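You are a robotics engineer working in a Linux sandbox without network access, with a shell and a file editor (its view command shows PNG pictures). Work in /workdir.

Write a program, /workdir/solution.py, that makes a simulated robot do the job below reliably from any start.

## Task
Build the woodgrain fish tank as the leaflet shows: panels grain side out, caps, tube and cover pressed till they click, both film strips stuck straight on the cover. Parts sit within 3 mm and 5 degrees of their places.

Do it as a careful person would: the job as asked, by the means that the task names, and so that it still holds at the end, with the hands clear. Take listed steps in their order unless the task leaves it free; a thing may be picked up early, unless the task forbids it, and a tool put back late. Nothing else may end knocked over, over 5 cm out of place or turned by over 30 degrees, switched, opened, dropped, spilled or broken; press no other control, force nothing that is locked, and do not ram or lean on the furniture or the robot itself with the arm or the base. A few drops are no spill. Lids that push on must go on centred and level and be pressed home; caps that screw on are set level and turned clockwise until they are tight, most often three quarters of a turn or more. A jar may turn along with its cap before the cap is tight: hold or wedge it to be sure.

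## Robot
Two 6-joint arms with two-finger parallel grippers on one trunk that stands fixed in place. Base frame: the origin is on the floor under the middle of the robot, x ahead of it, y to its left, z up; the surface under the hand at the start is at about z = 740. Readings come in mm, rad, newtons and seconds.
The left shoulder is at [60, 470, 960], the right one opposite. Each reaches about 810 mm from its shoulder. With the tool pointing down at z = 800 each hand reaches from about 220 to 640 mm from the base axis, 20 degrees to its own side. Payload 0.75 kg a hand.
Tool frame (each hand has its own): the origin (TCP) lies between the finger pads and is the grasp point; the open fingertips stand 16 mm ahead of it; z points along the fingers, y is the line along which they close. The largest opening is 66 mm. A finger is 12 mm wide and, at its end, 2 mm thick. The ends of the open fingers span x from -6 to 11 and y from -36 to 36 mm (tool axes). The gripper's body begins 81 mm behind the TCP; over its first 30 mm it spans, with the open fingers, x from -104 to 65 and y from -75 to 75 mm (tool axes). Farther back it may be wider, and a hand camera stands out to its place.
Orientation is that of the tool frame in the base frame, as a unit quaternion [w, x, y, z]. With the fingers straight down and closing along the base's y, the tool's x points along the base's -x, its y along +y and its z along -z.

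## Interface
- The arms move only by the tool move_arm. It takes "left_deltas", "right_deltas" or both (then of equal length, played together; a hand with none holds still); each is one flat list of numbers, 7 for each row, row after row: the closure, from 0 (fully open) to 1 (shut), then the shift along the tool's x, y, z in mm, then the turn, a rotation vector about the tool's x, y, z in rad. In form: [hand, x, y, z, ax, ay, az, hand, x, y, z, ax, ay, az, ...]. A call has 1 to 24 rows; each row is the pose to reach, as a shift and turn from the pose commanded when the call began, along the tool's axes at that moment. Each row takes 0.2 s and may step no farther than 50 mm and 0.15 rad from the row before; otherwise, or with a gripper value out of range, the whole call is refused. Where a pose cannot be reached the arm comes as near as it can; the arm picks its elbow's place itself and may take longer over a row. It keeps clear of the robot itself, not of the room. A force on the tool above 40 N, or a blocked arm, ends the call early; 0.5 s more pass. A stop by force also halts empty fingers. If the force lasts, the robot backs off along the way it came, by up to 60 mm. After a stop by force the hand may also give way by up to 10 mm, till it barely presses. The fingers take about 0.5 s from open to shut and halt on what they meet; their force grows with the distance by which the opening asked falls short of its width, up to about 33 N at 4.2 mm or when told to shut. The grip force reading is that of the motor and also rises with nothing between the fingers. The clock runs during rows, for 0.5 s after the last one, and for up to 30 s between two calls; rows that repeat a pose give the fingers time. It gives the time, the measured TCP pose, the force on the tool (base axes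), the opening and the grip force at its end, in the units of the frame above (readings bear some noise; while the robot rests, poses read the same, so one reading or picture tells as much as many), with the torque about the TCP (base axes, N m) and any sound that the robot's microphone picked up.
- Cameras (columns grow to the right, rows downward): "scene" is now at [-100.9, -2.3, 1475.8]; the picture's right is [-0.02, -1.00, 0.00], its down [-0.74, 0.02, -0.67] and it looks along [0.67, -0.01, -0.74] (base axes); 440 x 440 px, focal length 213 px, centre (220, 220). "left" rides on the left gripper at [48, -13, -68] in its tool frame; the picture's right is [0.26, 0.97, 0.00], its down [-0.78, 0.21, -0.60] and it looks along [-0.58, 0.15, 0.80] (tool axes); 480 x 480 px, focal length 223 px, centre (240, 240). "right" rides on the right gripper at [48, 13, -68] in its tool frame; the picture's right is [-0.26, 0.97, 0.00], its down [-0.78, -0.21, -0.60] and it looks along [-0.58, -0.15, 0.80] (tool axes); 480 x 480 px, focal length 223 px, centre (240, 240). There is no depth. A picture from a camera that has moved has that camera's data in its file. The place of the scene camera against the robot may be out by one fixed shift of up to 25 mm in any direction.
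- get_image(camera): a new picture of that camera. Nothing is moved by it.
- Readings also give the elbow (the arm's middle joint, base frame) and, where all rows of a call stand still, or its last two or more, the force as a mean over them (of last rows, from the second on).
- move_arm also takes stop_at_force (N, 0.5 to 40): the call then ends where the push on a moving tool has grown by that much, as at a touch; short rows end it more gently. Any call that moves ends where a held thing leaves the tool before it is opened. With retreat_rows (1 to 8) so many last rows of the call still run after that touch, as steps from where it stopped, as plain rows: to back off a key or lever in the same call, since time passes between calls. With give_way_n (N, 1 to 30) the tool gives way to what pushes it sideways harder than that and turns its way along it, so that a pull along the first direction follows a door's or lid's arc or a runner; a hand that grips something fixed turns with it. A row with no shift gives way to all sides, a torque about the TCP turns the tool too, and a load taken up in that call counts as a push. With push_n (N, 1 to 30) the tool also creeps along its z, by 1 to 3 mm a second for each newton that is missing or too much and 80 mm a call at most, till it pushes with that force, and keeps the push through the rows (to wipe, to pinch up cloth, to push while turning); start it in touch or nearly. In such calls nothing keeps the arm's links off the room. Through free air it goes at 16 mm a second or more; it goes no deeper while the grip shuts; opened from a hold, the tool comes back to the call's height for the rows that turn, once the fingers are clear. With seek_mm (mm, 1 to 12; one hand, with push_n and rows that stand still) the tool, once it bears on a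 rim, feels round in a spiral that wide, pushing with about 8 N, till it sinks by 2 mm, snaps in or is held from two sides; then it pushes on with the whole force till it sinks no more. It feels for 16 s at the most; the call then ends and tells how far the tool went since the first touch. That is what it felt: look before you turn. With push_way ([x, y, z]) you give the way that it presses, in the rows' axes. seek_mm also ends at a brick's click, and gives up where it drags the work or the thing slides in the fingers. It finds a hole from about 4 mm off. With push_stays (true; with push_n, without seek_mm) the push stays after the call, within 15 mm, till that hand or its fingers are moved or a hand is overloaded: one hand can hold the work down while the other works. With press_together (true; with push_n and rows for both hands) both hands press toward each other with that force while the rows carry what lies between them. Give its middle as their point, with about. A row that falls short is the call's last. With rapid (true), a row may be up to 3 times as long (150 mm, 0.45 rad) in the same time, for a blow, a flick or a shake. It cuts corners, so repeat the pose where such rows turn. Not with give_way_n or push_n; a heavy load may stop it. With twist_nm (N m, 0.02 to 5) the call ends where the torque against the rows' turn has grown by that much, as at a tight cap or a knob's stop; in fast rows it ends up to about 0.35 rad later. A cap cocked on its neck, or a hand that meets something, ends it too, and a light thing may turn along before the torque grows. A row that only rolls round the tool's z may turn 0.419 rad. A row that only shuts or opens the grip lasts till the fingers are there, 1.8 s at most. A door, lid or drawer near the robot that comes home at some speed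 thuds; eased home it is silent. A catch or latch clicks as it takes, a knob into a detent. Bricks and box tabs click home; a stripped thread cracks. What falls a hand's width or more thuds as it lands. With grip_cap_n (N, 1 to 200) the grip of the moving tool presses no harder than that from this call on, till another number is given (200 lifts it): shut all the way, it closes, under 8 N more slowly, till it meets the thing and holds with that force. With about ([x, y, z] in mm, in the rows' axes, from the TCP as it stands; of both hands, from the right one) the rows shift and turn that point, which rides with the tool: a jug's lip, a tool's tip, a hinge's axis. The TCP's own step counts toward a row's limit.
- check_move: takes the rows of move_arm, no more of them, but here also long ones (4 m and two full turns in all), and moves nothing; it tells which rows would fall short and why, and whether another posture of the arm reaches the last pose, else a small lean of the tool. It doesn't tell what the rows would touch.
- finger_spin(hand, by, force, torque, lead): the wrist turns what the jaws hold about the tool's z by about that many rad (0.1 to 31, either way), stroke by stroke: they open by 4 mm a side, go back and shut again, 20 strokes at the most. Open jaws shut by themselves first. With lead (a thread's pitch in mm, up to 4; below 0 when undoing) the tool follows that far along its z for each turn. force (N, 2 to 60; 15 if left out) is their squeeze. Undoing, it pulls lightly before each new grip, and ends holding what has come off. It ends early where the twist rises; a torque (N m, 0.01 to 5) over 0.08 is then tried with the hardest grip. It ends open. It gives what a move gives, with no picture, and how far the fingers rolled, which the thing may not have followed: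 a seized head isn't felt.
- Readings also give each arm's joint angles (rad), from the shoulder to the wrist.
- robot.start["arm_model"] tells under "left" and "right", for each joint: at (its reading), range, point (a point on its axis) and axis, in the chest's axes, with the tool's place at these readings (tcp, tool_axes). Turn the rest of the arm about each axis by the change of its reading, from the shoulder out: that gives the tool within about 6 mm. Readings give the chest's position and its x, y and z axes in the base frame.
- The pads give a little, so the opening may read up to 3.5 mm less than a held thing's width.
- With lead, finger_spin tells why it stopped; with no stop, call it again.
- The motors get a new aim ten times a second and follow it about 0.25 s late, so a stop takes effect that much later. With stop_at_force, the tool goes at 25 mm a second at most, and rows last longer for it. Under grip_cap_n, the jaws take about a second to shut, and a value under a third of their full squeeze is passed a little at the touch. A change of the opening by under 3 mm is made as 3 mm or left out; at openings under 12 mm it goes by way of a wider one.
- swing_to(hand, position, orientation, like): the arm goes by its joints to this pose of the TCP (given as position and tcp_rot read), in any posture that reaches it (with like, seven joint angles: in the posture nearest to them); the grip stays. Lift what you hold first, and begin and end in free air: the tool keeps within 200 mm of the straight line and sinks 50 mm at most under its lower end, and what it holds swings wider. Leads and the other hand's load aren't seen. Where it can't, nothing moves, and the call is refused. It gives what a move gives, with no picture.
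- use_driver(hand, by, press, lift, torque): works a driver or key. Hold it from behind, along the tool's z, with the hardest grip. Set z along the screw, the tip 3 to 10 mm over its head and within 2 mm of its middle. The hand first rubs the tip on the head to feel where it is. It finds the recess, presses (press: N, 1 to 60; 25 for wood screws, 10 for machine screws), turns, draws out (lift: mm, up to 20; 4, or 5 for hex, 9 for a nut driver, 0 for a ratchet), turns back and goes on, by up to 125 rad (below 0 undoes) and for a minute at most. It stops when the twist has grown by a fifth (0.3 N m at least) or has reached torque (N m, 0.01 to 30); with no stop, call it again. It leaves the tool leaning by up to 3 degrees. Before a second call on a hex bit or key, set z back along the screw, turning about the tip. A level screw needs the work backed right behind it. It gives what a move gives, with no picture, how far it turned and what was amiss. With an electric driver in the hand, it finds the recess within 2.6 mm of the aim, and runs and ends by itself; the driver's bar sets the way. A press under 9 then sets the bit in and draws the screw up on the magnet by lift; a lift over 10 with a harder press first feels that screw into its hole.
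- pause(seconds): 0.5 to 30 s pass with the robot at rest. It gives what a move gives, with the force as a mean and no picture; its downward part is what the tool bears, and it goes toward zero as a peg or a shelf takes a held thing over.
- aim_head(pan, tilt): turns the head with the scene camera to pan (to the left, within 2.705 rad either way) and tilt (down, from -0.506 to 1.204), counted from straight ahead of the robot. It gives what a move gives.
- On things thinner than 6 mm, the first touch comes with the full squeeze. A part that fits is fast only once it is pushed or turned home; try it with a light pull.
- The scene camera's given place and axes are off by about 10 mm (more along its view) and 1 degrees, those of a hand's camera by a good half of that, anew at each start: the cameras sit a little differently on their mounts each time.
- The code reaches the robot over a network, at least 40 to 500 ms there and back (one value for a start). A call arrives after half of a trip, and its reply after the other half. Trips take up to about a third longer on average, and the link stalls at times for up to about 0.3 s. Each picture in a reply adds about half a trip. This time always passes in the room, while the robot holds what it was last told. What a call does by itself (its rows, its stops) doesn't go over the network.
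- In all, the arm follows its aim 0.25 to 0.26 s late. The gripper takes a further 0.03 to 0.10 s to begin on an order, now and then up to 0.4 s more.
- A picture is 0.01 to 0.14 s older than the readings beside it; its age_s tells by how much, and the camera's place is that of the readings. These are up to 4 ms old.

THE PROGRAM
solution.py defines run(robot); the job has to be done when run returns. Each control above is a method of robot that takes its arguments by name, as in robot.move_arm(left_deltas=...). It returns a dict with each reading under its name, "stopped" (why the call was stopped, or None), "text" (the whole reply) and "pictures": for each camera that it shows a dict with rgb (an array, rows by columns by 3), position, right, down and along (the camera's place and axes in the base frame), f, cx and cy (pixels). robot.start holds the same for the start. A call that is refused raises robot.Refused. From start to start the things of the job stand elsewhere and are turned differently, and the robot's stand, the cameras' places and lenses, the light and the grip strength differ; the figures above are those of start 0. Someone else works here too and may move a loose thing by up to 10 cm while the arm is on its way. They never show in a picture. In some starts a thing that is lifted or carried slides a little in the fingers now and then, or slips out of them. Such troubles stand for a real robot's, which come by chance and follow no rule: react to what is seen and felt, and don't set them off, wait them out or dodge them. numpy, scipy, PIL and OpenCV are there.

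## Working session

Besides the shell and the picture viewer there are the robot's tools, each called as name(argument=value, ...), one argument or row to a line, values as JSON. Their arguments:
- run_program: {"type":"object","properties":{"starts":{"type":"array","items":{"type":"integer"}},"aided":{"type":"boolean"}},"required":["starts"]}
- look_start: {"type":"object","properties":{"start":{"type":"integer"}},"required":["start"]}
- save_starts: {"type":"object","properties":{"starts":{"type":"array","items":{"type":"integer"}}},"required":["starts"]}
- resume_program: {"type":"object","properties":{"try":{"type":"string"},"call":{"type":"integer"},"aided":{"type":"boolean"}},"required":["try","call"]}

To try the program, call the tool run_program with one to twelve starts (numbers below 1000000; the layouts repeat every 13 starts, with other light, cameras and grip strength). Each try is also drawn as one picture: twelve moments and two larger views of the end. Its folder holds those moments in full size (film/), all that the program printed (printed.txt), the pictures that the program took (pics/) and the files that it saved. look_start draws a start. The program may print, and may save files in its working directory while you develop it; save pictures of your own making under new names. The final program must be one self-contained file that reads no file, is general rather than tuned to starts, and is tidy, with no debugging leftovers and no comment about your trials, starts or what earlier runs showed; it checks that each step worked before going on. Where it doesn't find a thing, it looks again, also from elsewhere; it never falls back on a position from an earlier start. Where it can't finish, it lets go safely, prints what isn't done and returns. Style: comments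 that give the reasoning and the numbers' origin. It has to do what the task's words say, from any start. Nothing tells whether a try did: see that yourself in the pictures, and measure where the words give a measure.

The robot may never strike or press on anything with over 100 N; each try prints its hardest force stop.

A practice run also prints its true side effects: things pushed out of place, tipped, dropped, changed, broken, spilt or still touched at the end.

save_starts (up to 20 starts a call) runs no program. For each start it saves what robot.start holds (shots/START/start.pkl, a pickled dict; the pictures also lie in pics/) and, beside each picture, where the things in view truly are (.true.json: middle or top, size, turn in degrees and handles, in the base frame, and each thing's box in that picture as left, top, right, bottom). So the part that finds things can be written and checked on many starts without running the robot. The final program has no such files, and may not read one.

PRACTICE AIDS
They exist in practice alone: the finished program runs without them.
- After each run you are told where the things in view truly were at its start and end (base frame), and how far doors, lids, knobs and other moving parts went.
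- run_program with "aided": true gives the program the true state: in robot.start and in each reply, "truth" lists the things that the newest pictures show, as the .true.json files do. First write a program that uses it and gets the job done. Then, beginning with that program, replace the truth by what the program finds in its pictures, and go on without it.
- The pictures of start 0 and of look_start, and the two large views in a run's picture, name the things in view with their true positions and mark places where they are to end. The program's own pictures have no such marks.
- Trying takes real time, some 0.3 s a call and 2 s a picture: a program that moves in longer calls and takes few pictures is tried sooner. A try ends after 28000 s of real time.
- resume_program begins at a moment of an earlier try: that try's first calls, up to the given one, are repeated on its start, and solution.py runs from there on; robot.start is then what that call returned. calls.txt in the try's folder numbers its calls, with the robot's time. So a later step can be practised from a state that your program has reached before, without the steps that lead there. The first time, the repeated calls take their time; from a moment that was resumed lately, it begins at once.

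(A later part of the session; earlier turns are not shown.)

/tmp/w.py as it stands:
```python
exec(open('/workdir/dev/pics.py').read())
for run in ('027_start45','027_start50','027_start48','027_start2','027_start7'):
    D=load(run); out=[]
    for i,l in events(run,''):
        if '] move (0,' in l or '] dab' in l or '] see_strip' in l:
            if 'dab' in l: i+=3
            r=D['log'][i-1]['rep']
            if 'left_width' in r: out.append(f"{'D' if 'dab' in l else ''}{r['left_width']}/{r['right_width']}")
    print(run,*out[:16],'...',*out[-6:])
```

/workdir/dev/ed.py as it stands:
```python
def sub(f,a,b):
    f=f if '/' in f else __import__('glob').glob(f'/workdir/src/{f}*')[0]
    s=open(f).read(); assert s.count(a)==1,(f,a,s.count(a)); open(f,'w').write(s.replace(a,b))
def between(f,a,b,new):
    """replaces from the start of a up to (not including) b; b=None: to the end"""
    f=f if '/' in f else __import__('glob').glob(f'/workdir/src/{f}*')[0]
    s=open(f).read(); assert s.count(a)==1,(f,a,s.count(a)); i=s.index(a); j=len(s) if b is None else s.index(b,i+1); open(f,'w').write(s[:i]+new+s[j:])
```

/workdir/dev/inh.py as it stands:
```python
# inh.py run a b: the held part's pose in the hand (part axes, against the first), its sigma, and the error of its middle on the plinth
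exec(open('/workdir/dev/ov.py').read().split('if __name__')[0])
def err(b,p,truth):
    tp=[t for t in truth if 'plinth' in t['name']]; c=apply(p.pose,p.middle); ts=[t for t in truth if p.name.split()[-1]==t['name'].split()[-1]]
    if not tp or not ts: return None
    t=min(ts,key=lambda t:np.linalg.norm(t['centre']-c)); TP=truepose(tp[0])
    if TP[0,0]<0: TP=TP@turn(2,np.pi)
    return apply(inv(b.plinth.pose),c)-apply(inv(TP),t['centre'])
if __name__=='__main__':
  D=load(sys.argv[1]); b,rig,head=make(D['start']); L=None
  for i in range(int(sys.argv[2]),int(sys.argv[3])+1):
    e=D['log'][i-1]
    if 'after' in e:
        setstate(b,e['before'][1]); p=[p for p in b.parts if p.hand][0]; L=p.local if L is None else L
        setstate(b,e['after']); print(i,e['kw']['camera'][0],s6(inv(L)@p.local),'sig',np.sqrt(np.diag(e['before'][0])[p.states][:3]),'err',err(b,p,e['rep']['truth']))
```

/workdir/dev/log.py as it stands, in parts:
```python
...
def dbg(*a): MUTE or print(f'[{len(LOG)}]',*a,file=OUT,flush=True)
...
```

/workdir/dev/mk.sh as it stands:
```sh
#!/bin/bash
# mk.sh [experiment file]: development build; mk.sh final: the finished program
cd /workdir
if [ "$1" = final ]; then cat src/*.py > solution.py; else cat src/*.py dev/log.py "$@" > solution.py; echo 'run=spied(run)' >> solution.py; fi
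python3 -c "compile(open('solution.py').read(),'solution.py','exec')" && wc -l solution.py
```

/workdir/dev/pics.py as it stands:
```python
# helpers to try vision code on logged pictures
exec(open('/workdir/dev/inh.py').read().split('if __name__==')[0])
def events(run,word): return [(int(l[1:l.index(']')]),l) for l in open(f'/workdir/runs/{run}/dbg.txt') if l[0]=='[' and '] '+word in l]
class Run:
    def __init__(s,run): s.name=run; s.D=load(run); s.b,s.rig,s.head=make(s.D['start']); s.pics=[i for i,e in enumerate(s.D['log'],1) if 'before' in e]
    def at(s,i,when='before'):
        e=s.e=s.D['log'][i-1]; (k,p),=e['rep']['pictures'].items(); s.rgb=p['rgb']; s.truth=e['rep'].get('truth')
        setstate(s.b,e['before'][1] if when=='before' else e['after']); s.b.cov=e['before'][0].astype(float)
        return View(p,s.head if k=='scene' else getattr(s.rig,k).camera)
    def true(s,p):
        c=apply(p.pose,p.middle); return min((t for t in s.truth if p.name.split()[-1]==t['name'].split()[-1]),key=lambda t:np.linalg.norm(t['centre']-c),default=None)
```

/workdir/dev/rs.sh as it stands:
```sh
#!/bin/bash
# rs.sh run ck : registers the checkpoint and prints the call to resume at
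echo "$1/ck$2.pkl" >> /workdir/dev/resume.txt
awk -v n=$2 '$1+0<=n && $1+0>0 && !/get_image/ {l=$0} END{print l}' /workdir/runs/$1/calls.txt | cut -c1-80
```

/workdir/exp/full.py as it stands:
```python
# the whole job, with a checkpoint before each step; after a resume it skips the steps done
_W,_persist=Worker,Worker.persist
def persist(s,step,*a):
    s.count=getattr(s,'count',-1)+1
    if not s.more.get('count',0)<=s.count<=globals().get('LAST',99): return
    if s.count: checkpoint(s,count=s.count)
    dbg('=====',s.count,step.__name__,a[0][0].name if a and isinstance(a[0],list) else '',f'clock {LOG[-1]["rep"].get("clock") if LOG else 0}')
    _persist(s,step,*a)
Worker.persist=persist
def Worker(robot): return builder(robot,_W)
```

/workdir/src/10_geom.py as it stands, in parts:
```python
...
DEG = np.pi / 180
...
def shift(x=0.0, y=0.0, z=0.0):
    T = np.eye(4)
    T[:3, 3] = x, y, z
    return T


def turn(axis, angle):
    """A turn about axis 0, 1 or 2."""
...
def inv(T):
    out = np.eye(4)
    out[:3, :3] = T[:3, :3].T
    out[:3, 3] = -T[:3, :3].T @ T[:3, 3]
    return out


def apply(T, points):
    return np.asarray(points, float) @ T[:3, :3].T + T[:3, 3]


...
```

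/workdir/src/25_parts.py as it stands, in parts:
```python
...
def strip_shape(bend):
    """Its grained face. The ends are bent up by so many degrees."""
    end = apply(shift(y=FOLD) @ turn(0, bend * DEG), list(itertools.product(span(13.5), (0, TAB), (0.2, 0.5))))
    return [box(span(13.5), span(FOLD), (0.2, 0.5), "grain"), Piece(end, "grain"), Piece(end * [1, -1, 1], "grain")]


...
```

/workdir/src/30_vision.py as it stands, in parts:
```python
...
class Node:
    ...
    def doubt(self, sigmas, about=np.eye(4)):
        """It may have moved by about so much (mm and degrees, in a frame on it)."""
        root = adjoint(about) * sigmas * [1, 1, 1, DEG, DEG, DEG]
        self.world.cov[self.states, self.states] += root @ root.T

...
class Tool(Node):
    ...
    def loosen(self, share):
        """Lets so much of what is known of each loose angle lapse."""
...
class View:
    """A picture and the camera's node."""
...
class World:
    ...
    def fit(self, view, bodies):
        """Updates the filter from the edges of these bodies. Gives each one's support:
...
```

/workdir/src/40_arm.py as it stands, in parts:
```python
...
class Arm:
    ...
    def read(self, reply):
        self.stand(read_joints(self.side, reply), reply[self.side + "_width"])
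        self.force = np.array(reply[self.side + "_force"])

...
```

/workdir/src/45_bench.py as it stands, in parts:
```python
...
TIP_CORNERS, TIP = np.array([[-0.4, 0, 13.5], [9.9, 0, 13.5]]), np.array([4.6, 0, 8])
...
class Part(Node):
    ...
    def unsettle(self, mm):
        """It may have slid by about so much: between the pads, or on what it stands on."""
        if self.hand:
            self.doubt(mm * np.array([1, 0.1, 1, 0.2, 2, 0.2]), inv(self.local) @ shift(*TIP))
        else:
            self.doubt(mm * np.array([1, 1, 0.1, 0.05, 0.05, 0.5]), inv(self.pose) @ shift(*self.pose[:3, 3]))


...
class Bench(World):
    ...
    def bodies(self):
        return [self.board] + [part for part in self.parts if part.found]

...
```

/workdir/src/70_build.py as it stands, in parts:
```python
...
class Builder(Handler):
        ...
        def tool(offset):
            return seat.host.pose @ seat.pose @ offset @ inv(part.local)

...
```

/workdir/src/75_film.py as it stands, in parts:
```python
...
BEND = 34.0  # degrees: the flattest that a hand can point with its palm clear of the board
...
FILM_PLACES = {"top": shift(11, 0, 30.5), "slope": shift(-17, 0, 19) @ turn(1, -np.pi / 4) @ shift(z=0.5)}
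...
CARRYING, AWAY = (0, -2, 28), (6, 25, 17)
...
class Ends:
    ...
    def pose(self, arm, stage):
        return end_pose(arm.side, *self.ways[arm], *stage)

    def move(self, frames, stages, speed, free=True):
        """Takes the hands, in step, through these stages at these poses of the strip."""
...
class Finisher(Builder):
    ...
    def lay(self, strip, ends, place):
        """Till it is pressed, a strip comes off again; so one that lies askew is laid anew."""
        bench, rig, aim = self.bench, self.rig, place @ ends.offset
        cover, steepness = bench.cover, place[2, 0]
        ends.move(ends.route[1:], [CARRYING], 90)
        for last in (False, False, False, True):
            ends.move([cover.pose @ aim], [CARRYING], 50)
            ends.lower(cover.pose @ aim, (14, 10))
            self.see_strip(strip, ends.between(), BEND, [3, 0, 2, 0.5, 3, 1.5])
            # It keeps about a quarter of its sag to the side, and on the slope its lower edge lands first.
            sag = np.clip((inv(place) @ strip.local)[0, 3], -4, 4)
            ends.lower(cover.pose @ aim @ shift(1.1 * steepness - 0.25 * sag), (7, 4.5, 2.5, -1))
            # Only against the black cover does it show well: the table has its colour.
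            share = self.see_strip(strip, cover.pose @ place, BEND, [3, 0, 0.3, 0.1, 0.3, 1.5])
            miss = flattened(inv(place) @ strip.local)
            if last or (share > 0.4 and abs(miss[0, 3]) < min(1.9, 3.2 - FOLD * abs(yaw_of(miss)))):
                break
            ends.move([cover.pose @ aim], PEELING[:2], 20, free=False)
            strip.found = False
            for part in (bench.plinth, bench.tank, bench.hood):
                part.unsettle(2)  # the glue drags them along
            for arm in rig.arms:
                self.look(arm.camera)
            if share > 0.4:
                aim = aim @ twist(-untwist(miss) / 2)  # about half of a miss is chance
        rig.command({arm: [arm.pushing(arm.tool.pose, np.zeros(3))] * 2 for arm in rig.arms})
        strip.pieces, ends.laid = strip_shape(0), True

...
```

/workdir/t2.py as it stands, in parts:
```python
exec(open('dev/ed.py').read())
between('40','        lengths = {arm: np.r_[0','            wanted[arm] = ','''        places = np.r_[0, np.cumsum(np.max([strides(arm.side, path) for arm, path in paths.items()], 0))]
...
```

```bash
cd /workdir; awk '/===== 17 lay_film/,0' runs/044_start172/dbg.txt | sed 's/np.float64(\([-0-9]*\.[0-9]\)[0-9]*)/\1/' | cut -c1-170; grep -n "def strip_shape" -A16 src/25_parts.py; grep -n "FOLD\b.*=\|TAB\b.*=\|DROOP.*=" src/2*.py
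```

```text
[502] ===== 17 lay_film  clock None
[503] __init__ [(0, 180), (-10, 0)] 
[507]   look l 0.90/453 short panel 0.53/38
[508]   look r 0.92/403
[509] move (22, 22, -17) [-0.2  0.6 -8.4 -0.  -0.1  0. ] [-0.2  0.6 -0.3] [-1.3 -0.4 -0.9] [(559, -11, 912, 0), (415, 0, 772, 0)] 3s
[510]   look l 0.81/386 finger* 0.56/61 short panel 0.23/22
[511]   look r 0.87/369 finger* 0.55/11
[512] move (22, -0.5, -20) [ -0.4   0.4 -11.4  -0.8   0.2   0.1] [-0.9 -0.1 -0.6] [-0.2 -0.4 -0.2] [(559, -11, 912, 0), (415, 0, 772, 0)] 
[513] move (22, 0, -2) [-1.1  0.2  2.6 -0.6  0.3  0.5] [ 0.1 -0.2 -1.2] [ 2.3  0.2 -1.5] [(559, -11, 912, 0), (415, 0, 777, 0)] 3s
[514] move (14, 0, -1) [-0.2  0.3  3.7 -0.6 -0.  -0.1] [ 0.4 -1.2 -1.1] [-0.5 -0.2 -0.1] [(559, -11, 912, 0), (415, 0, 780, 0)] 2s
[515] move (6, 1.7, -1.5) [-0.6  0.6  0.8 -0.3  0.2  0.4] [-1.2  1.1 -0.5] [ 0.3 -0.5 -0.1] [(559, -11, 912, 0), (415, 0, 779, 0)] 
[517] move (0, -4, 12) [ 0.8  0.   9.8  0.  -0.   0.2] [ 0.9  2.8 -1.4] [ 0.1 -2.5 -0.4] [(559, -11, 912, 0), (416, 0, 785, 0)] 3s
[518] move (0, -9, 24) [ 0.7 -0.2 23.6  0.8 -0.1  0.2] [-0.1  0.1 -1.4] [ 1.1  0.9 -0.2] [(559, -11, 912, 0), (416, 0, 792, 0)] 4s
[519] move (0, -12, 40) [ 0.8 -0.6 39.7  1.  -0.1  0. ] [ 2.9 -1.8 -1. ] [ 0.9  0.8 -0.1] [(559, -11, 912, 0), (416, -1, 803, 1)] 4s
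[520] move (0, -6, 55) [ 0.6  0.6 54.4 -0.4 -0.1  0.1] [ 0.   0.2 -1. ] [ 0.7  1.2 -0.7] [(559, -11, 912, 0), (416, 0, 822, 1)] 3s
[521] move (0, -1, 55) [-0.4  0.1 54.   0.4 -0.1  0.3] [-0.8 -0.2 -0.9] [0.7 1.  0.3] [(559, -11, 912, 0), (415, 0, 829, 0)] 2s
[522] move (0, 0.9, 55) [-0.5 -0.5 55.4  0.8  0.   0.1] [ 0.6 -1.6  1.1] [ 1.7  0.5 -1.6] [(559, -11, 912, 0), (415, -1, 834, 1)] 2s
[523] move (0, 1.6, 55) [-1.7 -0.1 55.2  0.3  0.2  0.1] [-0.1 -2.4  1. ] [ 0.5  1.2 -1.1] [(559, -11, 912, 0), (414, 0, 834, 1)] 3s
[524] move (0, 1.6, 55) [-2.7 -0.  55.   0.   0.3  0.1] [-1.3 -1.2 -0.1] [-1.3  2.1 -0.6] [(559, -11, 912, 0), (414, 0, 834, 1)] 2s
[525] move (0, 1.6, 55) [-1.2  0.2 55.9 -0.3  0.1 -0. ] [ 0.4 -2.6  0.1] [ 0.8  3.4 -1.2] [(559, -11, 912, 0), (416, 0, 835, 1)] 3s
[526] move (0, -6, 55) [-1.4  0.2 54.1  0.2  0.1  0.1] [-1.7  0.4 -0.7] [-0.9 -0.6 -1. ] [(559, -11, 912, 0), (414, 0, 822, 0)] 2s
[528] move (0, -2, 28) [-0.8  0.9 25.3 -1.   0.3  0.2] [-3.9  2.6 -1.3] [ 1.2  0.2 -0.6] [(559, -11, 912, 0), (559, -10, 940, 1)] 10s
[531] move (0, -2, 28) [-0.6 -0.5 27.2  0.6 -0.1  0. ] [ 0.2 -0.3  0. ] [ 0.2  0.7 -1.2] [(559, -11, 912, 0), (512, -8, 921, 46)] 23s
[532] move (0, 0.1, 14) [-0.4 -0.3 15.   0.7  0.1 -0.1] [-2.4  1.3 -1.5] [-1.8 -0.6 -0.8] [(559, -11, 912, 0), (517, -8, 916, 45)] 3s
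[533] move (0, 1.9, 10) [-0.3 -1.1 11.8  0.7  0.  -0.2] [-1.5 -1.7 -2.5] [1.6 1.6 1. ] [(559, -11, 912, 0), (520, -8, 914, 45)] 3s
[534]   look l 0.88/156 plinth 0.50/10
[535]   look r 0.86/148 cap 0.12/16
[535] see_strip 0.8404255319148937 [ 0.4 -0.5 12.8  0.2  0.1 -0.6] 3s
[536] move (0, 1.2, 7) [-0.5 -1.3  8.5  0.5  0.2  0.1] [ 0.4 -2.5 -1.1] [0.5 0.7 0.7] [(559, -11, 912, 0), (522, -7, 909, 45)] 4s
[537] move (0, 1.3, 4.5) [-0.5 -1.   6.2 -0.4  0.1  0.1] [ 0.5 -1.  -0.7] [-1.2  0.5 -0.8] [(559, -11, 912, 0), (523, -7, 907, 45)] 3s
[538] move (0, 1.2, 2.5) [-0.7 -0.1  4.4 -0.4  0.2  0.1] [-1.2 -0.2 -0.4] [0.5 1.5 1.1] [(559, -11, 912, 0), (525, -6, 905, 45)] 3s
[539] move (0, 1.4, -1) [ 0.5 -0.   2.  -0.4  0.  -0.1] [-4.9  2.1  1.3] [0.1 0.5 1.2] [(560, -12, 912, 0), (527, -7, 905, 45)] 5s
[540]   look l 0.77/269 finger* 0.45/11 plinth 0.52/31 film strip 0.16/19
[541]   look r 0.82/191 finger* 0.36/11
[541] see_strip 0.7361111111111112 [-1.   0.   0.3 -0.1  0.1 -0.7] 4s
[542] checkpoint
[542] ===== 18 press_film  clock 1193.1
[544] dab film strip left
[558] dab film strip right
[571]   look l 0.96/250
[572]   look r 0.87/275
[572] see_strip 0.9438202247191011 [-1.2  1.1  0.1 -0.   0.  -0. ] 2s
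[572] checkpoint
[572] ===== 19 retire  clock None
[572] checkpoint
[572] ===== 20 retire  clock None
73:def strip_shape(bend):
74-    """Its grained face. The ends are bent up by so many degrees."""
75-    end = apply(shift(y=FOLD) @ turn(0, bend * DEG), list(itertools.product(span(13.5), (0, TAB), (0.2, 0.5))))
76-    return [box(span(13.5), span(FOLD), (0.2, 0.5), "grain"), Piece(end, "grain"), Piece(end * [1, -1, 1], "grain")]
77-
78-
79-def panel_shape(length):
80-    """The grain faces -x."""
81-    return [box(span(2), span(length / 2), (0, 40), lambda normal: GRAIN if normal[0] < -0.5 else PALE, creases=True)]
82-
83-
84-POSTS = [(67.5 * sx, 107.5 * sy) for sx in (1, -1) for sy in (1, -1)]
85-FLOOR, POST_TOP = 8.0, 48.0
86-
87-
88-def plinth_shape():
89-    """A floor and four posts, each with a peg and with two grooves, 6 mm wide and deep."""
src/25_parts.py:69:FOLD, TAB = 66.0, 22.0  # where a film strip's end bends, and its length from there
src/25_parts.py:70:DROOP = -6.5  # degrees by which the ends are bent where they overhang the block
```

```bash
cd /workdir; cat dev/replay.py | head -70; sed -n 1,20p dev/near.py
```

```text
exec(open('/workdir/dev/lib.py').read())
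class Stub: pass
def make(start):
    b=Bench(); r=Stub(); r.start=start; rig=Rig(r,b); head=Node(b,'scene',None,campose(start['pictures']['scene'])); head.doubt([15,15,20,1,1,1]); return b,rig,head
def truepose(t):
    n=t['name'].split()[-1]; z=t['centre'][2] if n in('tube','strip') else t['foot_top_z'][0]
    P=shift(*t['centre'][:2],z)@turn(2,(t['yaw']+90)*DEG)
    if n=='hood' and t['tilt']: P=shift(*t['centre'])@turn(2,(t['yaw']+90)*DEG)@shift(z=-15.5)
    return P
def alltruth(D):
    T={}
    for tr in [D['start']['truth']]+[l['rep'].get('truth') or [] for l in D['log']]:
        for t in tr: T[(t['name'],round(t['centre'][0]/8),round(t['centre'][1]/8)) if 'cap' in t['name'] else t['name']]=t
    return list(T.values())
def pictures(D,rig,head):
    for i,l in enumerate(D['log']):
        if 'left_position' in l['rep']: rig.take(l['rep'])
        if l['name']=='get_image':
            (k,p),=l['rep']['pictures'].items(); arm=None if k=='scene' else getattr(rig,k)
            yield i+1,arm,View(p,arm.camera if arm else head),p
def s6(T): return untwist(T)*[1,1,1,1/DEG,1/DEG,1/DEG]
np.set_printoptions(precision=1, suppress=True, linewidth=200)
# near.py run calls..: the model's least gaps between each arm and other things
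exec(open('/workdir/dev/pics.py').read())
def gaps(R,i):
    R.at(i,'after'); out=[]
    for e in R.D['log'][:i][::-1]:
        if 'left_width' in e['rep']: break
    for arm in R.rig.arms: arm.width=e['rep'][arm.side+'_width']
    for arm in R.rig.arms:
        P=arm.cloud(arm.tool.angles,arm.width)[0]; W=apply(arm.tool.pose,P); r=np.r_[np.zeros(len(P)-8),np.full(8,42)]
        for nd in R.b.solids():
            if nd.hand is not arm.tool:
                d=np.min([(apply(inv(nd.pose),W)@pc.normals.T+pc.offsets).max(1)-r for pc in nd.pieces],0)
                out.append((round(d.min()),arm.side[0],nd.name+'*'*bool(nd.hand),P[d.argmin()].round().astype(int).tolist()))
    return sorted(out)
if __name__=='__main__':
    R=Run(sys.argv[1])
    for i in map(int,sys.argv[2:]): print(i,*gaps(R,i)[:7])
```

```bash
cd /workdir; sed -n 1,30p dev/pics.py; cat > dev/along.py <<'E'
# along.py prefixes: lengthwise offset of each strip: truth at the end, against what could be known at laying
exec(open('/workdir/dev/w.py').read())
import glob,re
for f in [f for a in sys.argv[1:] for f in sorted(glob.glob(f'/workdir/runs/{a}*'))]:
    run=os.path.basename(f)
    if not os.path.exists(f+'/log.pkl'): continue
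    L=open(f+'/dbg.txt').read().split('\n'); n=lambda l:int(re.match(r'\[(\d+)\]',l)[1])
    marks=[i for i,l in enumerate(L) if '=====' in l and ('film' in l or 'retire' in l)]
    if len(marks)<5 or 'old' in open(f+'/dbg.txt').read(200): continue
    R=Run(run); b=R.b; log=R.D['log']
    def tips(call):
        e=next(e for e in log[:call][::-1] if 'left_width' in e['rep'])
        for a in R.rig.arms: a.read(e['rep'])
        return np.array([apply(a.tool.pose,TIP) for a in R.rig.arms])
    for k,(name,place) in enumerate(FILM_PLACES.items()):
        seg=L[marks[2*k]:marks[2*k+1]]; end=L[marks[2*k+1]:marks[2*k+2]]
        if sum('__init__' in l for l in seg)!=1: continue
        shut=n(next(l for l in seg if 'move (0, -4, 12)' in l))-1; last=n([l for l in seg if 'see_strip' in l][-1]); fin=[l for l in end if 'see_strip' in l][-1]
        R.at(max(p for p in R.pics if p<shut),'after'); T=tips(shut); s=min([s for s in b.strips if s.found],key=lambda s:np.linalg.norm(s.pose[:3,3]-T.mean(0)))
        y0=apply(inv(s.pose),T)[:,1]
        tr=[x for x in log[shut-1]['rep']['truth'] if 'strip' in x['name']]; t0=min(tr,key=lambda x:np.linalg.norm(x['centre']-s.pose[:3,3])); e0=apply(inv(s.pose),np.array(t0['centre']))[1]
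        R.at(last,'after'); y1=apply(inv(b.cover.pose@place),tips(last))[:,1]
        def truth(call):
            tr=log[call-1]['rep']['truth']; c=next((x for x in tr if 'cover' in x['name']),None); S=[x for x in tr if 'strip' in x['name']]
            if not c or not S: return np.nan
            C=shift(*c['centre'])@turn(2,(c['yaw']+90)*DEG)@shift(z=-15)@place
            return min((apply(inv(C),np.array(x['centre'])) for x in S),key=np.linalg.norm)[1]
        # the pictures' own measure, with the length set free
        R.at(last-1,'before'); s=[s for s in b.strips if s.found and s.parent is b.cover and np.linalg.norm((inv(place)@s.local)[:3,3])<8][0]
        s.pieces=strip_shape(BEND); s.doubt([0,2.5,0,0,0,0])
        for c in (last-1,last):
            (side,p),=log[c-1]['rep']['pictures'].items(); tips(c); b.fit(View(p,getattr(R.rig,side).camera),[f for a in R.rig.arms for f in a.fingers]+b.bodies())
        print(run,name,f'final {truth(n(fin)):.1f} seen {fin.split("[")[2].split()[1]} laid {truth(last):.1f} hands {(y1-y0).mean():.1f} stretch {(y1-y0)@[1,-1]:.1f} vis {(inv(place)@s.local)[1,3]:.1f} e0 {e0:.1f}',flush=True)
E
(python dev/along.py 037 040 042 > /tmp/a1 2>&1 &  python dev/along.py 043 044 > /tmp/a2 2>&1; wait); cat /tmp/a1 /tmp/a2 | cut -c5-
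```

```text
# helpers to try vision code on logged pictures
exec(open('/workdir/dev/inh.py').read().split('if __name__==')[0])
def events(run,word): return [(int(l[1:l.index(']')]),l) for l in open(f'/workdir/runs/{run}/dbg.txt') if l[0]=='[' and '] '+word in l]
class Run:
    def __init__(s,run): s.name=run; s.D=load(run); s.b,s.rig,s.head=make(s.D['start']); s.pics=[i for i,e in enumerate(s.D['log'],1) if 'before' in e]
    def at(s,i,when='before'):
        e=s.e=s.D['log'][i-1]; (k,p),=e['rep']['pictures'].items(); s.rgb=p['rgb']; s.truth=e['rep'].get('truth')
        setstate(s.b,e['before'][1] if when=='before' else e['after']); s.b.cov=e['before'][0].astype(float)
        return View(p,s.head if k=='scene' else getattr(s.rig,k).camera)
    def true(s,p):
        c=apply(p.pose,p.middle); return min((t for t in s.truth if p.name.split()[-1]==t['name'].split()[-1]),key=lambda t:np.linalg.norm(t['centre']-c),default=None)
start105 top final 0.8 seen -0.2 laid 0.8 hands 0.1 stretch 0.7 vis -2.3 e0 1.3
start105 slope final -0.7 seen -1.8 laid -1.6 hands -0.5 stretch 0.1 vis -1.5 e0 0.9
start106 top final -1.2 seen -1.1 laid -1.4 hands -0.5 stretch 3.2 vis -0.2 e0 0.1
start106 slope final -0.7 seen -0.5 laid -0.6 hands 0.8 stretch 1.5 vis -0.9 e0 -0.7
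start107 top final 2.7 seen 1.5 laid 2.5 hands 0.8 stretch 1.0 vis 1.0 e0 -2.2
start107 slope final -0.2 seen -1.1 laid -0.6 hands -0.5 stretch -0.1 vis -1.0 e0 -5.3
start108 top final 1.0 seen 0.5 laid 1.0 hands -0.0 stretch 0.6 vis -1.6 e0 4.8
start108 slope final 5.0 seen 4.8 laid 5.0 hands 0.9 stretch 0.5 vis 2.8 e0 7.3
start109 top final 0.2 seen 1. laid 1.0 hands 0.4 stretch -0.0 vis -2.0 e0 -4.2
start109 slope final 1.7 seen 1.7 laid 1.6 hands 0.9 stretch 0.0 vis 0.7 e0 -5.4
start110 top final -1.3 seen -1.5 laid -1.4 hands -1.1 stretch 0.6 vis -2.8 e0 -1.7
start110 slope final -0.9 seen -0.5 laid -0.2 hands 0.0 stretch 0.3 vis -0.9 e0 -2.9
start111 top final 1.0 seen 0.5 laid 1.0 hands 0.6 stretch 0.1 vis -1.1 e0 -0.2
start111 slope final 0.0 seen -1. laid 0.0 hands -0.0 stretch -0.0 vis -0.3 e0 -0.4
start113 top final -0.2 seen -2.4 laid -0.4 hands 0.1 stretch 0.2 vis -1.6 e0 -0.2
start113 slope final 1.6 seen -0.2 laid 1.8 hands 0.7 stretch 0.3 vis -0.5 e0 -0.2
start115 top final 0.0 seen -0.5 laid -1.2 hands -0.2 stretch 0.2 vis -2.8 e0 0.4
start115 slope final 0.3 seen 0.9 laid 0.4 hands 0.0 stretch -0.9 vis -3.4 e0 -0.2
start116 top final 0.2 seen 0.1 laid 0.2 hands -0.2 stretch -0.1 vis -2.4 e0 -1.9
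start116 slope final 0.7 seen 0.1 laid -0.4 hands 0.1 stretch 0.1 vis -1.1 e0 -2.0
start117 top final 0.8 seen 0.6 laid 0.8 hands 0.4 stretch 1.0 vis -1.7 e0 0.3
start117 slope final 0.3 seen -0.2 laid -0.6 hands 0.2 stretch -0.5 vis -0.8 e0 -1.2
start139 top final 0.4 seen -0.2 laid -0.6 hands 0.0 stretch 0.6 vis -1.6 e0 -0.5
start139 slope final -1.9 seen -1.8 laid -1.2 hands -0.4 stretch 1.4 vis -1.2 e0 -1.8
start151 top final -1.2 seen -1.8 laid -1.4 hands -0.2 stretch 1.0 vis -2.8 e0 -1.0
start151 slope final 0.3 seen -1. laid 1.4 hands 1.0 stretch -1.5 vis 0.0 e0 -1.5
start154 top final 0.6 seen 0.7 laid 0.6 hands -0.1 stretch 0.6 vis -0.8 e0 -0.0
start154 slope final 1.1 seen 1.2 laid 0.8 hands 0.5 stretch -0.2 vis -0.5 e0 -0.4
start152 top final -0.2 seen -0.2 laid -0.2 hands -0.6 stretch 0.2 vis -1.7 e0 0.1
start152 slope final -0.4 seen -0.6 laid -0.2 hands 0.0 stretch 0.7 vis 1.7 e0 -1.6
start156 top final 0.0 seen -0.2 laid 0.0 hands -0.0 stretch -0.1 vis -2.6 e0 -0.2
start156 slope final 0.0 seen -0. laid 0.0 hands 0.4 stretch -0.1 vis -0.6 e0 -0.1
start157 top final 0.8 seen 0.3 laid -0.2 hands -0.4 stretch -0.4 vis -1.4 e0 2.1
start157 slope final 0.3 seen 0.9 laid 0.4 hands 0.1 stretch -0.6 vis 1.0 e0 1.5
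start158 top final 0.6 seen 0.7 laid 0.6 hands 0.3 stretch 0.3 vis -1.6 e0 1.0
start158 slope final -0.3 seen -0.3 laid 0.8 hands 0.1 stretch 0.1 vis -0.0 e0 0.7
start159 top final -0.2 seen -1. laid -0.2 hands 0.0 stretch -0.7 vis -1.9 e0 -4.1
start159 slope final 0.3 seen 0.3 laid 0.0 hands -0.2 stretch 0.8 vis -0.8 e0 -4.6
start160 top final 0.2 seen 1. laid 0.0 hands 0.2 stretch 0.2 vis -1.8 e0 4.5
start160 slope final -1.3 seen -1.6 laid -0.4 hands 0.2 stretch 1.0 vis -0.0 e0 4.0
start161 top final 1.2 seen 0.5 laid 0.2 hands 0.5 stretch 0.7 vis -0.7 e0 -4.5
start161 slope final -1.6 seen -1.2 laid -0.4 hands -0.6 stretch 1.8 vis -2.4 e0 -6.5
start163 top final 0.6 seen -0.1 laid 0.4 hands 0.1 stretch 0.2 vis -2.3 e0 -0.1
start163 slope final -0.1 seen -0.2 laid -0.2 hands -0.4 stretch 0.5 vis -0.8 e0 -0.5
start164 top final -0.4 seen -1. laid -0.4 hands -0.2 stretch 1.2 vis -0.7 e0 -0.9
start164 slope final 2.6 seen 1.9 laid 1.8 hands 1.1 stretch 1.0 vis -0.3 e0 0.3
start165 top final 0.2 seen 0.2 laid 0.2 hands 0.2 stretch 0.4 vis -1.1 e0 -0.6
start165 slope final -2.3 seen -2.7 laid -2.4 hands -0.5 stretch 0.1 vis -1.4 e0 -1.2
start167 top final 0.0 seen -0.1 laid -0.2 hands 0.1 stretch 0.2 vis -1.5 e0 1.0
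start167 slope final 1.0 seen 0.6 laid 0.0 hands 0.6 stretch 0.6 vis -2.7 e0 1.4
start169 top final 0.2 seen -1.1 laid 0.0 hands 0.3 stretch 0.9 vis -0.6 e0 0.3
start169 slope final 1.7 seen 0.4 laid 1.6 hands 0.6 stretch 0.0 vis 0.4 e0 -0.2
start170 top final 0.4 seen 0.2 laid 0.4 hands -0.3 stretch 1.1 vis -1.6 e0 2.0
start170 slope final 0.9 seen 1.3 laid 0.2 hands 0.8 stretch 0.2 vis 0.1 e0 1.1
start171 top final 0.0 seen -0.9 laid -0.2 hands -0.3 stretch 0.3 vis -2.2 e0 0.8
start171 slope final 1.0 seen 0.3 laid 1.0 hands 0.1 stretch 2.8 vis -0.1 e0 0.6
start172 top final 0.5 seen -0.1 laid 0.5 hands 0.1 stretch -0.7 vis -2.5 e0 -3.9
start172 slope final 3.1 seen 1.1 laid 2.8 hands 0.6 stretch -0.1 vis 1.0 e0 -4.5
start173 top final 0.2 seen 0.3 laid 0.2 hands 0.2 stretch 0.6 vis -1.8 e0 3.8
start173 slope final -0.3 seen -1.4 laid 0.6 hands 0.4 stretch 0.4 vis -0.5 e0 3.8
start175 top final 0.5 seen 0.3 laid 0.5 hands -0.1 stretch -0.0 vis 1.6 e0 -1.5
start175 slope final 1.1 seen 0.8 laid 1.8 hands 0.1 stretch -0.1 vis -0.1 e0 -1.0
start176 top final 2.0 seen 1. laid 1.0 hands 0.3 stretch 1.4 vis -0.6 e0 1.4
start176 slope final 0.0 seen -0.7 laid -0.4 hands -0.6 stretch -1.1 vis -1.2 e0 -0.4
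```

```bash
cd /workdir; python3 - <<'E'
import numpy as np
R=[l.split() for l in open('/tmp/a1').readlines()+open('/tmp/a2').readlines() if ' final ' in l]
top=np.array([r[1]=='top' for r in R]); g=lambda k:np.array([float(r[r.index(k)+1]) for r in R])
f,s,l,h,v,st=map(g,('final','seen','laid','hands','vis','stretch')); y=(f+l)/2*.6+.4*(s+.45)
for name,m in (('top',top),('slope',~top)):
    print(name,'mean %.2f sd %.2f'%(y[m].mean(),y[m].std()),'hands',h[m].mean().round(2),h[m].std().round(2),'vis',v[m].mean().round(2),v[m].std().round(2))
    for cols in ([h],[v],[h,v],[h,v,st]):
        A=np.c_[np.ones(m.sum()),np.transpose(cols)[m]]; c=np.linalg.lstsq(A,y[m],rcond=None)[0]; print('  ',c.round(2),'res %.2f'%(y[m]-A@c).std())
E
sed -n 1,381p src/30_vision.py | grep -n "def \|^class " | head -60
```

```text
top mean 0.28 sd 0.77 hands 0.02 0.37 vis -1.49 1.0
   [0.26 1.44] res 0.56
   [0.76 0.32] res 0.70
   [0.5  1.3  0.16] res 0.54
   [ 0.69  1.22  0.22 -0.19] res 0.52
slope mean 0.41 sd 1.33 hands 0.2 0.5 vis -0.48 1.18
   [0.04 1.81] res 0.98
   [0.71 0.64] res 1.10
   [0.3  1.41 0.37] res 0.90
   [ 0.32  1.4   0.37 -0.07] res 0.90
8:class Node:
13:    def __init__(self, world, name, parent=None, local=np.eye(4), pieces=()):
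19:    def pose(self):
22:    def gain(self):
28:    def nudge(self, change):
31:    def doubt(self, sigmas, about=np.eye(4)):
36:    def put(self, parent, local, sigmas, about=np.eye(4)):
42:    def hand_to(self, parent):
50:    def hand(self):
54:    def rides_on(self, other):
58:class Fixture(Node):
63:    def nudge(self, change):
67:class Tool(Node):
77:    def __init__(self, world, side):
85:    def basis(self, q):
90:    def origin(self):
94:    def angles(self):
98:    def pose(self):
101:    def gain(self):
106:    def nudge(self, change):
109:    def loosen(self, share):
119:    def moved_to(self, q):
124:class View:
127:    def __init__(self, picture, camera):
134:    def pixels(self, points):
138:    def rays(self, pixels):
142:    def inside(self, pixels, border=3):
145:    def colours(self, pixels):
154:def tone(rgb):
162:def cast(view, placed, pixels):
189:class Marks:
192:    def __init__(self, view, bodies, others, spacing):
236:    def slopes(self):
249:    def matches(self, reach):
272:class World:
273:    def __init__(self):
277:    def enrol(self, node):
282:    def save(self):
285:    def restore(self, saved):
290:    def nudge(self, change):
294:    def solids(self):
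297:    def marks(self, view, bodies, spacing=4.0):
300:    def search(self, marks, moved):
331:    def fit(self, view, bodies):
371:    def support(self, view, bodies, within=1.2):
```

```bash
cd /workdir; sed -n 67,122p src/30_vision.py; sed -n 297,381p src/30_vision.py
```

```text
class Tool(Node):
    """The true tool frame: the read joint angles plus errors in three groups.

    Six fixed offsets, four sags in proportion to the weight's lever about a
    joint, and six loose angles (play, load) that are renewed as the arm moves.
    The offsets' 0.04 rad each add up to the 2 to 6 degrees that the robot is said to be off."""

    size = 16
    LOOSE = np.array([1.5, 1.5, 2.5, 3, 3, 3.5]) * 1e-3

    def __init__(self, world, side):
        stand = Node(world, side + " shoulder", None, shift(*shoulder(side)))
        stand.doubt([2, 2, 2, 0.4, 0.4, 0])
        super().__init__(world, side + " hand", stand)
        self.side, self.joints, self.local = side, np.zeros(6), np.zeros(self.size)
        self.weights = self.basis(self.joints)
        world.cov[self.states, self.states] = np.diag(np.r_[np.full(6, 0.04), np.full(4, 0.01), self.LOOSE] ** 2)

    def basis(self, q):
        levers = -jacobian(self.side, q, apply(forward(self.side, q), [0, 0, -110]))[2]
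        return np.hstack([np.eye(6), np.diag(levers / [1, 500, 300, 100, 100, 1])[:, 1:5], np.eye(6)])

    @property
    def origin(self):
        return self.parent.pose @ shift(*-shoulder(self.side))

    @property
    def angles(self):
        return self.joints + self.weights @ self.local

    @property
    def pose(self):
        return self.origin @ forward(self.side, self.angles)

    def gain(self):
        G = self.parent.gain()
        G[:, self.states] = jacobian(self.side, self.angles, np.zeros(3)) @ self.weights
        return G

    def nudge(self, change):
        self.local = self.local + change

    def loosen(self, share):
        """Lets so much of what is known of each loose angle lapse."""
        loose = np.arange(self.states.stop - 6, self.states.stop)
        keep = np.sqrt(1 - np.clip(share, 0, 1)) * np.ones(6)
        cov = self.world.cov
        cov[loose, :] *= keep[:, None]
        cov[:, loose] *= keep
        cov[loose, loose] += (1 - keep ** 2) * self.LOOSE ** 2
        self.local = self.local * np.r_[np.ones(self.size - 6), keep]

    def moved_to(self, q):
        self.loosen(1 - np.exp(-np.abs(q - self.joints).max() / 0.3))
        self.joints, self.weights = q, self.basis(q)

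    def marks(self, view, bodies, spacing=4.0):
        return Marks(view, bodies, [body for body in self.solids() if view.hands is None or not body.hand], spacing)

    def search(self, marks, moved):
        """The change of the states that lays most edges on suitable steps of tone.

        A cloud of guesses from the filter's own spread is drawn ever tighter round
        the best ones, on scores that are blurred ever less."""
        H = marks.slopes()
        values, vectors = np.linalg.eigh(self.cov)
        root = vectors * np.sqrt(np.maximum(values, 0))
        squares, ways = np.linalg.eigh(root.T @ (H.T @ H) @ root)
        count = int(np.clip((squares > len(H)).sum(), 1, 8))
        S, ways = np.sqrt(np.abs(squares[::-1][:count])), root @ ways[:, ::-1][:, :count]
        spread = S / np.sqrt(len(H))
        if np.linalg.norm(spread) < 1.2:
            return 0 * moved
        U = H @ ways / S
        # The few edges that lie across the many count for more: they alone fix that direction.
        weights = marks.trust * (U ** 2).sum(1) ** 0.7
        reach = int(np.clip(4 * np.linalg.norm(spread), 8, 60))
        quality, rows, before = marks.matches(reach)[1], np.arange(len(H)), (H @ moved) @ U / S
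        guesses = self.random.normal(size=(1500, count)) * np.linspace(0, 1.3, 1500)[:, None]
        for blur in np.geomspace(max(spread[0] / 2.5, 1.5), 1.0, 7):
            ramp = np.arange(-int(2.5 * blur), int(2.5 * blur) + 1)
            scores = ndimage.grey_dilation(np.log(quality + 1e-4), structure=-0.5 * (ramp[None] / blur) ** 2)
            scores = np.pad(np.exp(scores), ((0, 0), (1, 1)))
            at = np.clip(np.rint(guesses @ (U * S).T).astype(int) + reach + 1, 0, 2 * reach + 2)
            total = scores[rows, at] @ weights / weights.sum() - 0.003 * ((guesses + before) ** 2).sum(1)
            best = guesses[np.argsort(-total)[:30]]
            jitter = self.random.normal(size=(600, count)) * np.minimum(blur / spread / np.sqrt(count), 0.6)
            guesses = np.vstack([best, np.tile(best, (20, 1)) + jitter])
        return ways @ best[0]

    def fit(self, view, bodies):
        """Updates the filter from the edges of these bodies. Gives each one's support:
        the share of its expected edge points that the picture shows, and their number."""
        moved = np.zeros(len(self.cov))
        identity = np.eye(len(moved))
        information = 0 * identity
        # After a large step the marks lie beside other stretches of their edges, so the search is repeated.
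        for _ in range(3):
            marks = self.marks(view, bodies, 6.0)
            if len(marks.owner) < 6:
                break
            change = self.search(marks, moved)
            small = np.abs(marks.slopes() @ change).max() < 5
            self.nudge(change)
            moved = moved + change
            if small:
                break
        for widths in ((3.0, 2.5, 2.0, 1.5), (1.5, 1.2, 1.0, 0.8), (0.8, 0.7)):
            marks = self.marks(view, bodies)
            if not len(marks.owner):
                break
            H = marks.slopes()
            place, quality = marks.matches(int(3 * widths[0]) + 1)
            change = 0 * moved
            for width in widths:
                miss = place - (H @ change)[:, None]
                pull = quality * np.exp(-0.5 * (miss / width) ** 2)
                total = pull.sum(1)
                # Errors along an edge go together, so a point counts as if it were
                # 1.2 pixels off, not the 0.2 that its own noise would give.
                weight = marks.trust * total / (total + 0.2) / max(1.2, width) ** 2
                target = (pull * place).sum(1) / (total + 1e-9) + H @ moved
                information = H.T @ (H * weight[:, None])
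                change = np.linalg.solve(identity + self.cov @ information, self.cov @ (H.T @ (weight * target))) - moved
            self.nudge(change)
            moved = moved + change
        cov = np.linalg.solve(identity + self.cov @ information, self.cov)
        self.cov = (cov + cov.T) / 2
        return self.support(view, bodies)

    def support(self, view, bodies, within=1.2):
        marks, supports = self.marks(view, bodies, within / 0.3), collections.defaultdict(lambda: (0.0, 0))
        if len(marks.owner):
            place, quality = marks.matches(int(within) + 1)
            found = ((np.abs(place) < within) & (quality > 0.3)).any(1)
            counts = np.bincount(marks.owner, marks.sure, len(bodies))
            shares = np.bincount(marks.owner, found & marks.sure, len(bodies)) / np.maximum(counts, 1)
            supports.update(zip(bodies, zip(shares, counts)))
        return supports
```

```bash
cd /workdir; cat > dev/along2.py <<'E'
# how well the hands' place along the cover is known after the hover looks, under several treatments
exec(open('/workdir/dev/w.py').read())
import glob,re
for f in [f for a in sys.argv[1:] for f in sorted(glob.glob(f'/workdir/runs/{a}*'))]:
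    run=os.path.basename(f)
    if not os.path.exists(f+'/log.pkl'): continue
    L=open(f+'/dbg.txt').read().split('\n'); n=lambda l:int(re.match(r'\[(\d+)\]',l)[1])
    marks=[i for i,l in enumerate(L) if '=====' in l and ('film' in l or 'retire' in l)]
    if len(marks)<5: continue
    R=Run(run); b=R.b; log=R.D['log']
    def tips(call):
        e=next(e for e in log[:call][::-1] if 'left_width' in e['rep'])
        for a in R.rig.arms: a.read(e['rep'])
        return np.array([apply(a.tool.pose,TIP) for a in R.rig.arms])
    for k,(name,place) in enumerate(FILM_PLACES.items()):
        seg=L[marks[2*k]:marks[2*k+1]]; end=L[marks[2*k+1]:marks[2*k+2]]
        if sum('__init__' in l for l in seg)!=1: continue
        shut=n(next(l for l in seg if 'move (0, -4, 12)' in l))-1; hover,last=[n(l) for l in seg if 'see_strip' in l][-2:]; fin=[l for l in end if 'see_strip' in l][-1]
        R.at(max(p for p in R.pics if p<shut),'after'); T=tips(shut); s=min([s for s in b.strips if s.found],key=lambda s:np.linalg.norm(s.pose[:3,3]-T.mean(0)))
        y0=apply(inv(s.pose),T)[:,1]
        def truth(call):
            tr=log[call-1]['rep']['truth']; c=next((x for x in tr if 'cover' in x['name']),None); S=[x for x in tr if 'strip' in x['name']]
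            if not c or not S: return np.nan
            C=shift(*c['centre'])@turn(2,(c['yaw']+90)*DEG)@shift(z=-15)@place
            return min((apply(inv(C),np.array(x['centre'])) for x in S),key=np.linalg.norm)[1]
        def free(mm):
            for a in R.rig.arms: a.tool.parent.doubt([0,mm,0,0,0,0])
        V=dict(A=lambda:0,B=lambda:[a.tool.loosen(1) for a in R.rig.arms],C=lambda:[p.doubt([0,1,0,0,0,0]) for p in (b.tank,b.hood,b.cover,b.plinth)],D=lambda:free(1.5),E=lambda:(V['C'](),free(1.5)))
        for when in (hover,last):
            out=[]
            for v in V.values():
                R.at(when-1,'before'); tips(when); s.pieces=strip_shape(BEND); v()
                for c in (when-1,when):
                    (side,p),=log[c-1]['rep']['pictures'].items(); b.fit(View(p,getattr(R.rig,side).camera),[f for a in R.rig.arms for f in a.fingers]+b.bodies())
                out+=list(apply(inv(b.cover.pose@place),tips(when))[:,1]-y0)
            print(run,name,int(when==last),f'{truth(when):.1f} {truth(n(fin)):.1f} {fin.split("[")[2].split()[1]}',*[f'{o:.2f}' for o in out],flush=True)
E
(python dev/along2.py 037 040 042 > /tmp/b1 2>&1 &  python dev/along2.py 043 044 > /tmp/b2 2>&1; wait); python3 - <<'E'
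import numpy as np
R=[l.split() for l in open('/tmp/b1').readlines()+open('/tmp/b2').readlines()]
print(len(R),[r for r in R if len(r)!=16][:3]); R=[r for r in R if len(r)==16]
X=np.array([r[2:] for r in R],float); top=np.array([r[1]=='top' for r in R])
for name,m0 in (('top',top),('slope',~top)):
  for last in (0,1):
    m=m0&(X[:,0]==last)&np.isfinite(X[:,1]); t=X[m,1]; print(name,last,'truth %.2f %.2f'%(t.mean(),t.std()),end=' | ')
    for k,v in enumerate('ABCDE'):
        e=X[m,4+2*k:6+2*k].mean(1); print(v,'%.2f±%.2f (sd %.2f)'%((t-e).mean(),(t-e).std(),e.std()),end='  ')
    print()
E
```

```text
128 []
top 0 truth 0.48 0.98 | A 0.21±0.69 (sd 0.70)  B 0.21±0.69 (sd 0.69)  C 0.06±0.63 (sd 0.77)  D 0.18±0.67 (sd 0.70)  E 0.08±0.63 (sd 0.76)  
top 1 truth 0.13 0.81 | A 0.11±0.61 (sd 0.38)  B 0.09±0.63 (sd 0.37)  C 0.15±0.64 (sd 0.55)  D 0.11±0.60 (sd 0.39)  E 0.15±0.64 (sd 0.55)  
slope 0 truth -0.07 1.25 | A 0.27±1.06 (sd 0.69)  B 0.28±1.05 (sd 0.69)  C -0.24±0.78 (sd 0.81)  D 0.29±1.07 (sd 0.71)  E -0.25±0.79 (sd 0.82)  
slope 1 truth 0.40 1.36 | A 0.18±1.08 (sd 0.49)  B 0.15±1.08 (sd 0.51)  C 0.17±1.65 (sd 0.74)  D 0.19±1.08 (sd 0.51)  E 0.14±1.65 (sd 0.75)  
```

```bash
cd /workdir; cat /tmp/b1 /tmp/b2 | grep slope | awk '{printf "%s %s t %s fin %s seen %s  A %.1f  C %.1f%s", substr($1,10), $3,$4,$5,$6,($7+$8)/2,($11+$12)/2, ($3==1?"\n":"   |   ")}'
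```

```text
105 0 t -1.5 fin -0.7 seen -1.8  A -0.8  C -0.2   |   105 1 t -1.6 fin -0.7 seen -1.8  A -0.4  C 1.0
106 0 t -0.5 fin -0.7 seen -0.5  A 0.1  C -0.3   |   106 1 t -0.6 fin -0.7 seen -0.5  A 0.9  C -0.1
107 0 t 0.8 fin -0.2 seen -1.1  A 0.2  C 0.9   |   107 1 t -0.6 fin -0.2 seen -1.1  A -0.5  C 0.4
108 0 t 3.0 fin 5.0 seen 4.8  A -1.2  C 0.4   |   108 1 t 5.0 fin 5.0 seen 4.8  A 1.0  C -1.6
109 0 t -0.5 fin 1.7 seen 1.7  A -0.3  C 0.1   |   109 1 t 1.6 fin 1.7 seen 1.7  A 0.9  C 0.4
110 0 t -0.0 fin -0.9 seen -0.5  A -0.3  C 0.3   |   110 1 t -0.2 fin -0.9 seen -0.5  A -0.0  C 0.6
111 0 t -3.0 fin 0.0 seen -1.  A -2.6  C -2.3   |   111 1 t 0.0 fin 0.0 seen -1.  A -0.1  C -0.2
113 0 t 1.5 fin 1.6 seen -0.2  A 0.4  C 1.9   |   113 1 t 1.8 fin 1.6 seen -0.2  A 0.7  C 1.2
115 0 t -1.0 fin 0.3 seen 0.9  A -0.9  C -0.6   |   115 1 t 0.4 fin 0.3 seen 0.9  A 0.0  C 0.1
116 0 t -0.5 fin 0.7 seen 0.1  A -0.2  C 0.1   |   116 1 t -0.4 fin 0.7 seen 0.1  A 0.1  C 0.6
117 0 t -0.5 fin 0.3 seen -0.2  A -0.0  C 0.2   |   117 1 t -0.6 fin 0.3 seen -0.2  A 0.2  C 0.8
139 0 t -1.0 fin -1.9 seen -1.8  A -0.4  C -0.0   |   139 1 t -1.2 fin -1.9 seen -1.8  A -0.5  C -0.7
151 0 t -0.5 fin 0.3 seen -1.  A -0.2  C 0.4   |   151 1 t 1.4 fin 0.3 seen -1.  A 1.0  C 1.0
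154 0 t -1.6 fin 1.1 seen 1.2  A -1.6  C -1.0   |   154 1 t 0.8 fin 1.1 seen 1.2  A 0.6  C 1.0
152 0 t -1.1 fin -0.4 seen -0.6  A -0.6  C -0.8   |   152 1 t -0.2 fin -0.4 seen -0.6  A 0.0  C -1.2
156 0 t -1.0 fin 0.0 seen -0.  A -0.5  C -0.2   |   156 1 t 0.0 fin 0.0 seen -0.  A 0.4  C 1.1
157 0 t 0.5 fin 0.3 seen 0.9  A -0.1  C 0.1   |   157 1 t 0.4 fin 0.3 seen 0.9  A 0.1  C -0.5
158 0 t -0.0 fin -0.3 seen -0.3  A -0.0  C 0.5   |   158 1 t 0.8 fin -0.3 seen -0.3  A 0.1  C 0.2
159 0 t 1.5 fin 0.3 seen 0.3  A 0.7  C 1.3   |   159 1 t 0.0 fin 0.3 seen 0.3  A -0.1  C 0.1
160 0 t -1.5 fin -1.3 seen -1.6  A -0.3  C -0.3   |   160 1 t -0.4 fin -1.3 seen -1.6  A 0.2  C 0.2
161 0 t 1.5 fin -1.6 seen -1.2  A -0.0  C 0.4   |   161 1 t -0.4 fin -1.6 seen -1.2  A -0.3  C -1.6
163 0 t 0.0 fin -0.1 seen -0.2  A 0.3  C 0.4   |   163 1 t -0.2 fin -0.1 seen -0.2  A -0.4  C 0.5
164 0 t 1.0 fin 2.6 seen 1.9  A -0.7  C -0.1   |   164 1 t 1.8 fin 2.6 seen 1.9  A 1.1  C 1.1
165 0 t -1.4 fin -2.3 seen -2.7  A -0.8  C -1.0   |   165 1 t -2.4 fin -2.3 seen -2.7  A -0.5  C 0.8
167 0 t 1.0 fin 1.0 seen 0.6  A 0.9  C 1.6   |   167 1 t 0.0 fin 1.0 seen 0.6  A 0.6  C -0.4
169 0 t 0.5 fin 1.7 seen 0.4  A -0.3  C 0.7   |   169 1 t 1.6 fin 1.7 seen 0.4  A 0.6  C 0.3
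170 0 t -0.5 fin 0.9 seen 1.3  A -0.4  C 0.0   |   170 1 t 0.2 fin 0.9 seen 1.3  A 0.8  C 0.4
171 0 t 1.0 fin 1.0 seen 0.3  A 0.7  C 1.2   |   171 1 t 1.0 fin 1.0 seen 0.3  A 0.2  C -0.2
172 0 t 0.5 fin 3.1 seen 1.1  A -1.1  C 0.4   |   172 1 t 2.8 fin 3.1 seen 1.1  A 0.6  C -0.2
173 0 t -1.5 fin -0.3 seen -1.4  A -0.9  C 0.0   |   173 1 t 0.6 fin -0.3 seen -1.4  A 0.4  C 1.0
175 0 t 0.5 fin 1.1 seen 0.8  A -0.2  C 0.3   |   175 1 t 1.8 fin 1.1 seen 0.8  A 0.1  C 0.7
176 0 t 2.0 fin 0.0 seen -0.7  A 0.1  C 1.3   |   176 1 t -0.4 fin 0.0 seen -0.7  A -0.6  C 0.2
```

```bash
cd /workdir; python3 - <<'E'
s=open('dev/along2.py').read()
i=s.index('        V=dict('); j=s.index('\n',i)
s=s[:i]+"        V=dict(A=lambda:[p.unsettle(1) for p in (b.tank,b.hood)],B=lambda:[p.unsettle(1) for p in (b.plinth,b.tank,b.hood)],C=lambda:[p.unsettle(2) for p in (b.plinth,b.tank,b.hood)],D=lambda:b.cover.doubt([0,1.5,0,0,0,0]),E=lambda:[p.unsettle(1) for p in (b.plinth,b.tank,b.hood,b.cover)])"+s[j:]
s=s.replace('for when in (hover,last):','for when in (hover,):')
open('dev/along2.py','w').write(s)
E
(python dev/along2.py 037 040 042 > /tmp/b1 2>&1 &  python dev/along2.py 043 044 > /tmp/b2 2>&1; wait); python3 - <<'E'
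import numpy as np
R=[l.split() for l in open('/tmp/b1').readlines()+open('/tmp/b2').readlines()]
R=[r for r in R if len(r)==16]
X=np.array([r[2:] for r in R],float); top=np.array([r[1]=='top' for r in R])
for name,m0 in (('top',top),('slope',~top)):
    m=m0&np.isfinite(X[:,1]); t=X[m,1]; print(name,'truth %.2f %.2f'%(t.mean(),t.std()),end=' | ')
    for k,v in enumerate('ABCDE'):
        e=X[m,4+2*k:6+2*k].mean(1); print(v,'%.2f±%.2f (max %.1f)'%((t-e).mean(),(t-e).std(),np.abs(t-e).max()),end='  ')
    print()
E
```

```text
top truth 0.48 0.98 | A 0.07±0.64 (max 1.3)  B 0.06±0.63 (max 1.3)  C 0.05±0.65 (max 1.4)  D 0.18±0.66 (max 1.6)  E 0.05±0.64 (max 1.4)  
slope truth -0.07 1.25 | A -0.33±0.78 (max 2.6)  B -0.25±0.77 (max 2.5)  C -0.22±0.95 (max 2.7)  D -0.22±0.79 (max 2.6)  E -0.28±0.77 (max 2.4)  
```

```bash
cd /workdir; python3 - <<'E'
exec(open('dev/ed.py').read())
sub('75','''        cover, steepness = bench.cover, place[2, 0]
        ends.move(ends.route[1:], [CARRYING], 90)
''','''        cover, steepness, stack = bench.cover, place[2, 0], (bench.plinth, bench.tank, bench.hood)
        for part in stack:
            part.unsettle(1)  # each press on the cover may have shifted them within their play
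        ends.move(ends.route[1:], [CARRYING], 90)
''')
sub('75','''            for part in (bench.plinth, bench.tank, bench.hood):
                part.unsettle(2)''','''            for part in stack:
                part.unsettle(2)''')
E
dev/mk.sh exp/full.py; dev/rs.sh 044_start174 494
```

```text
2742 solution.py
493 1289.5 s move_arm
```

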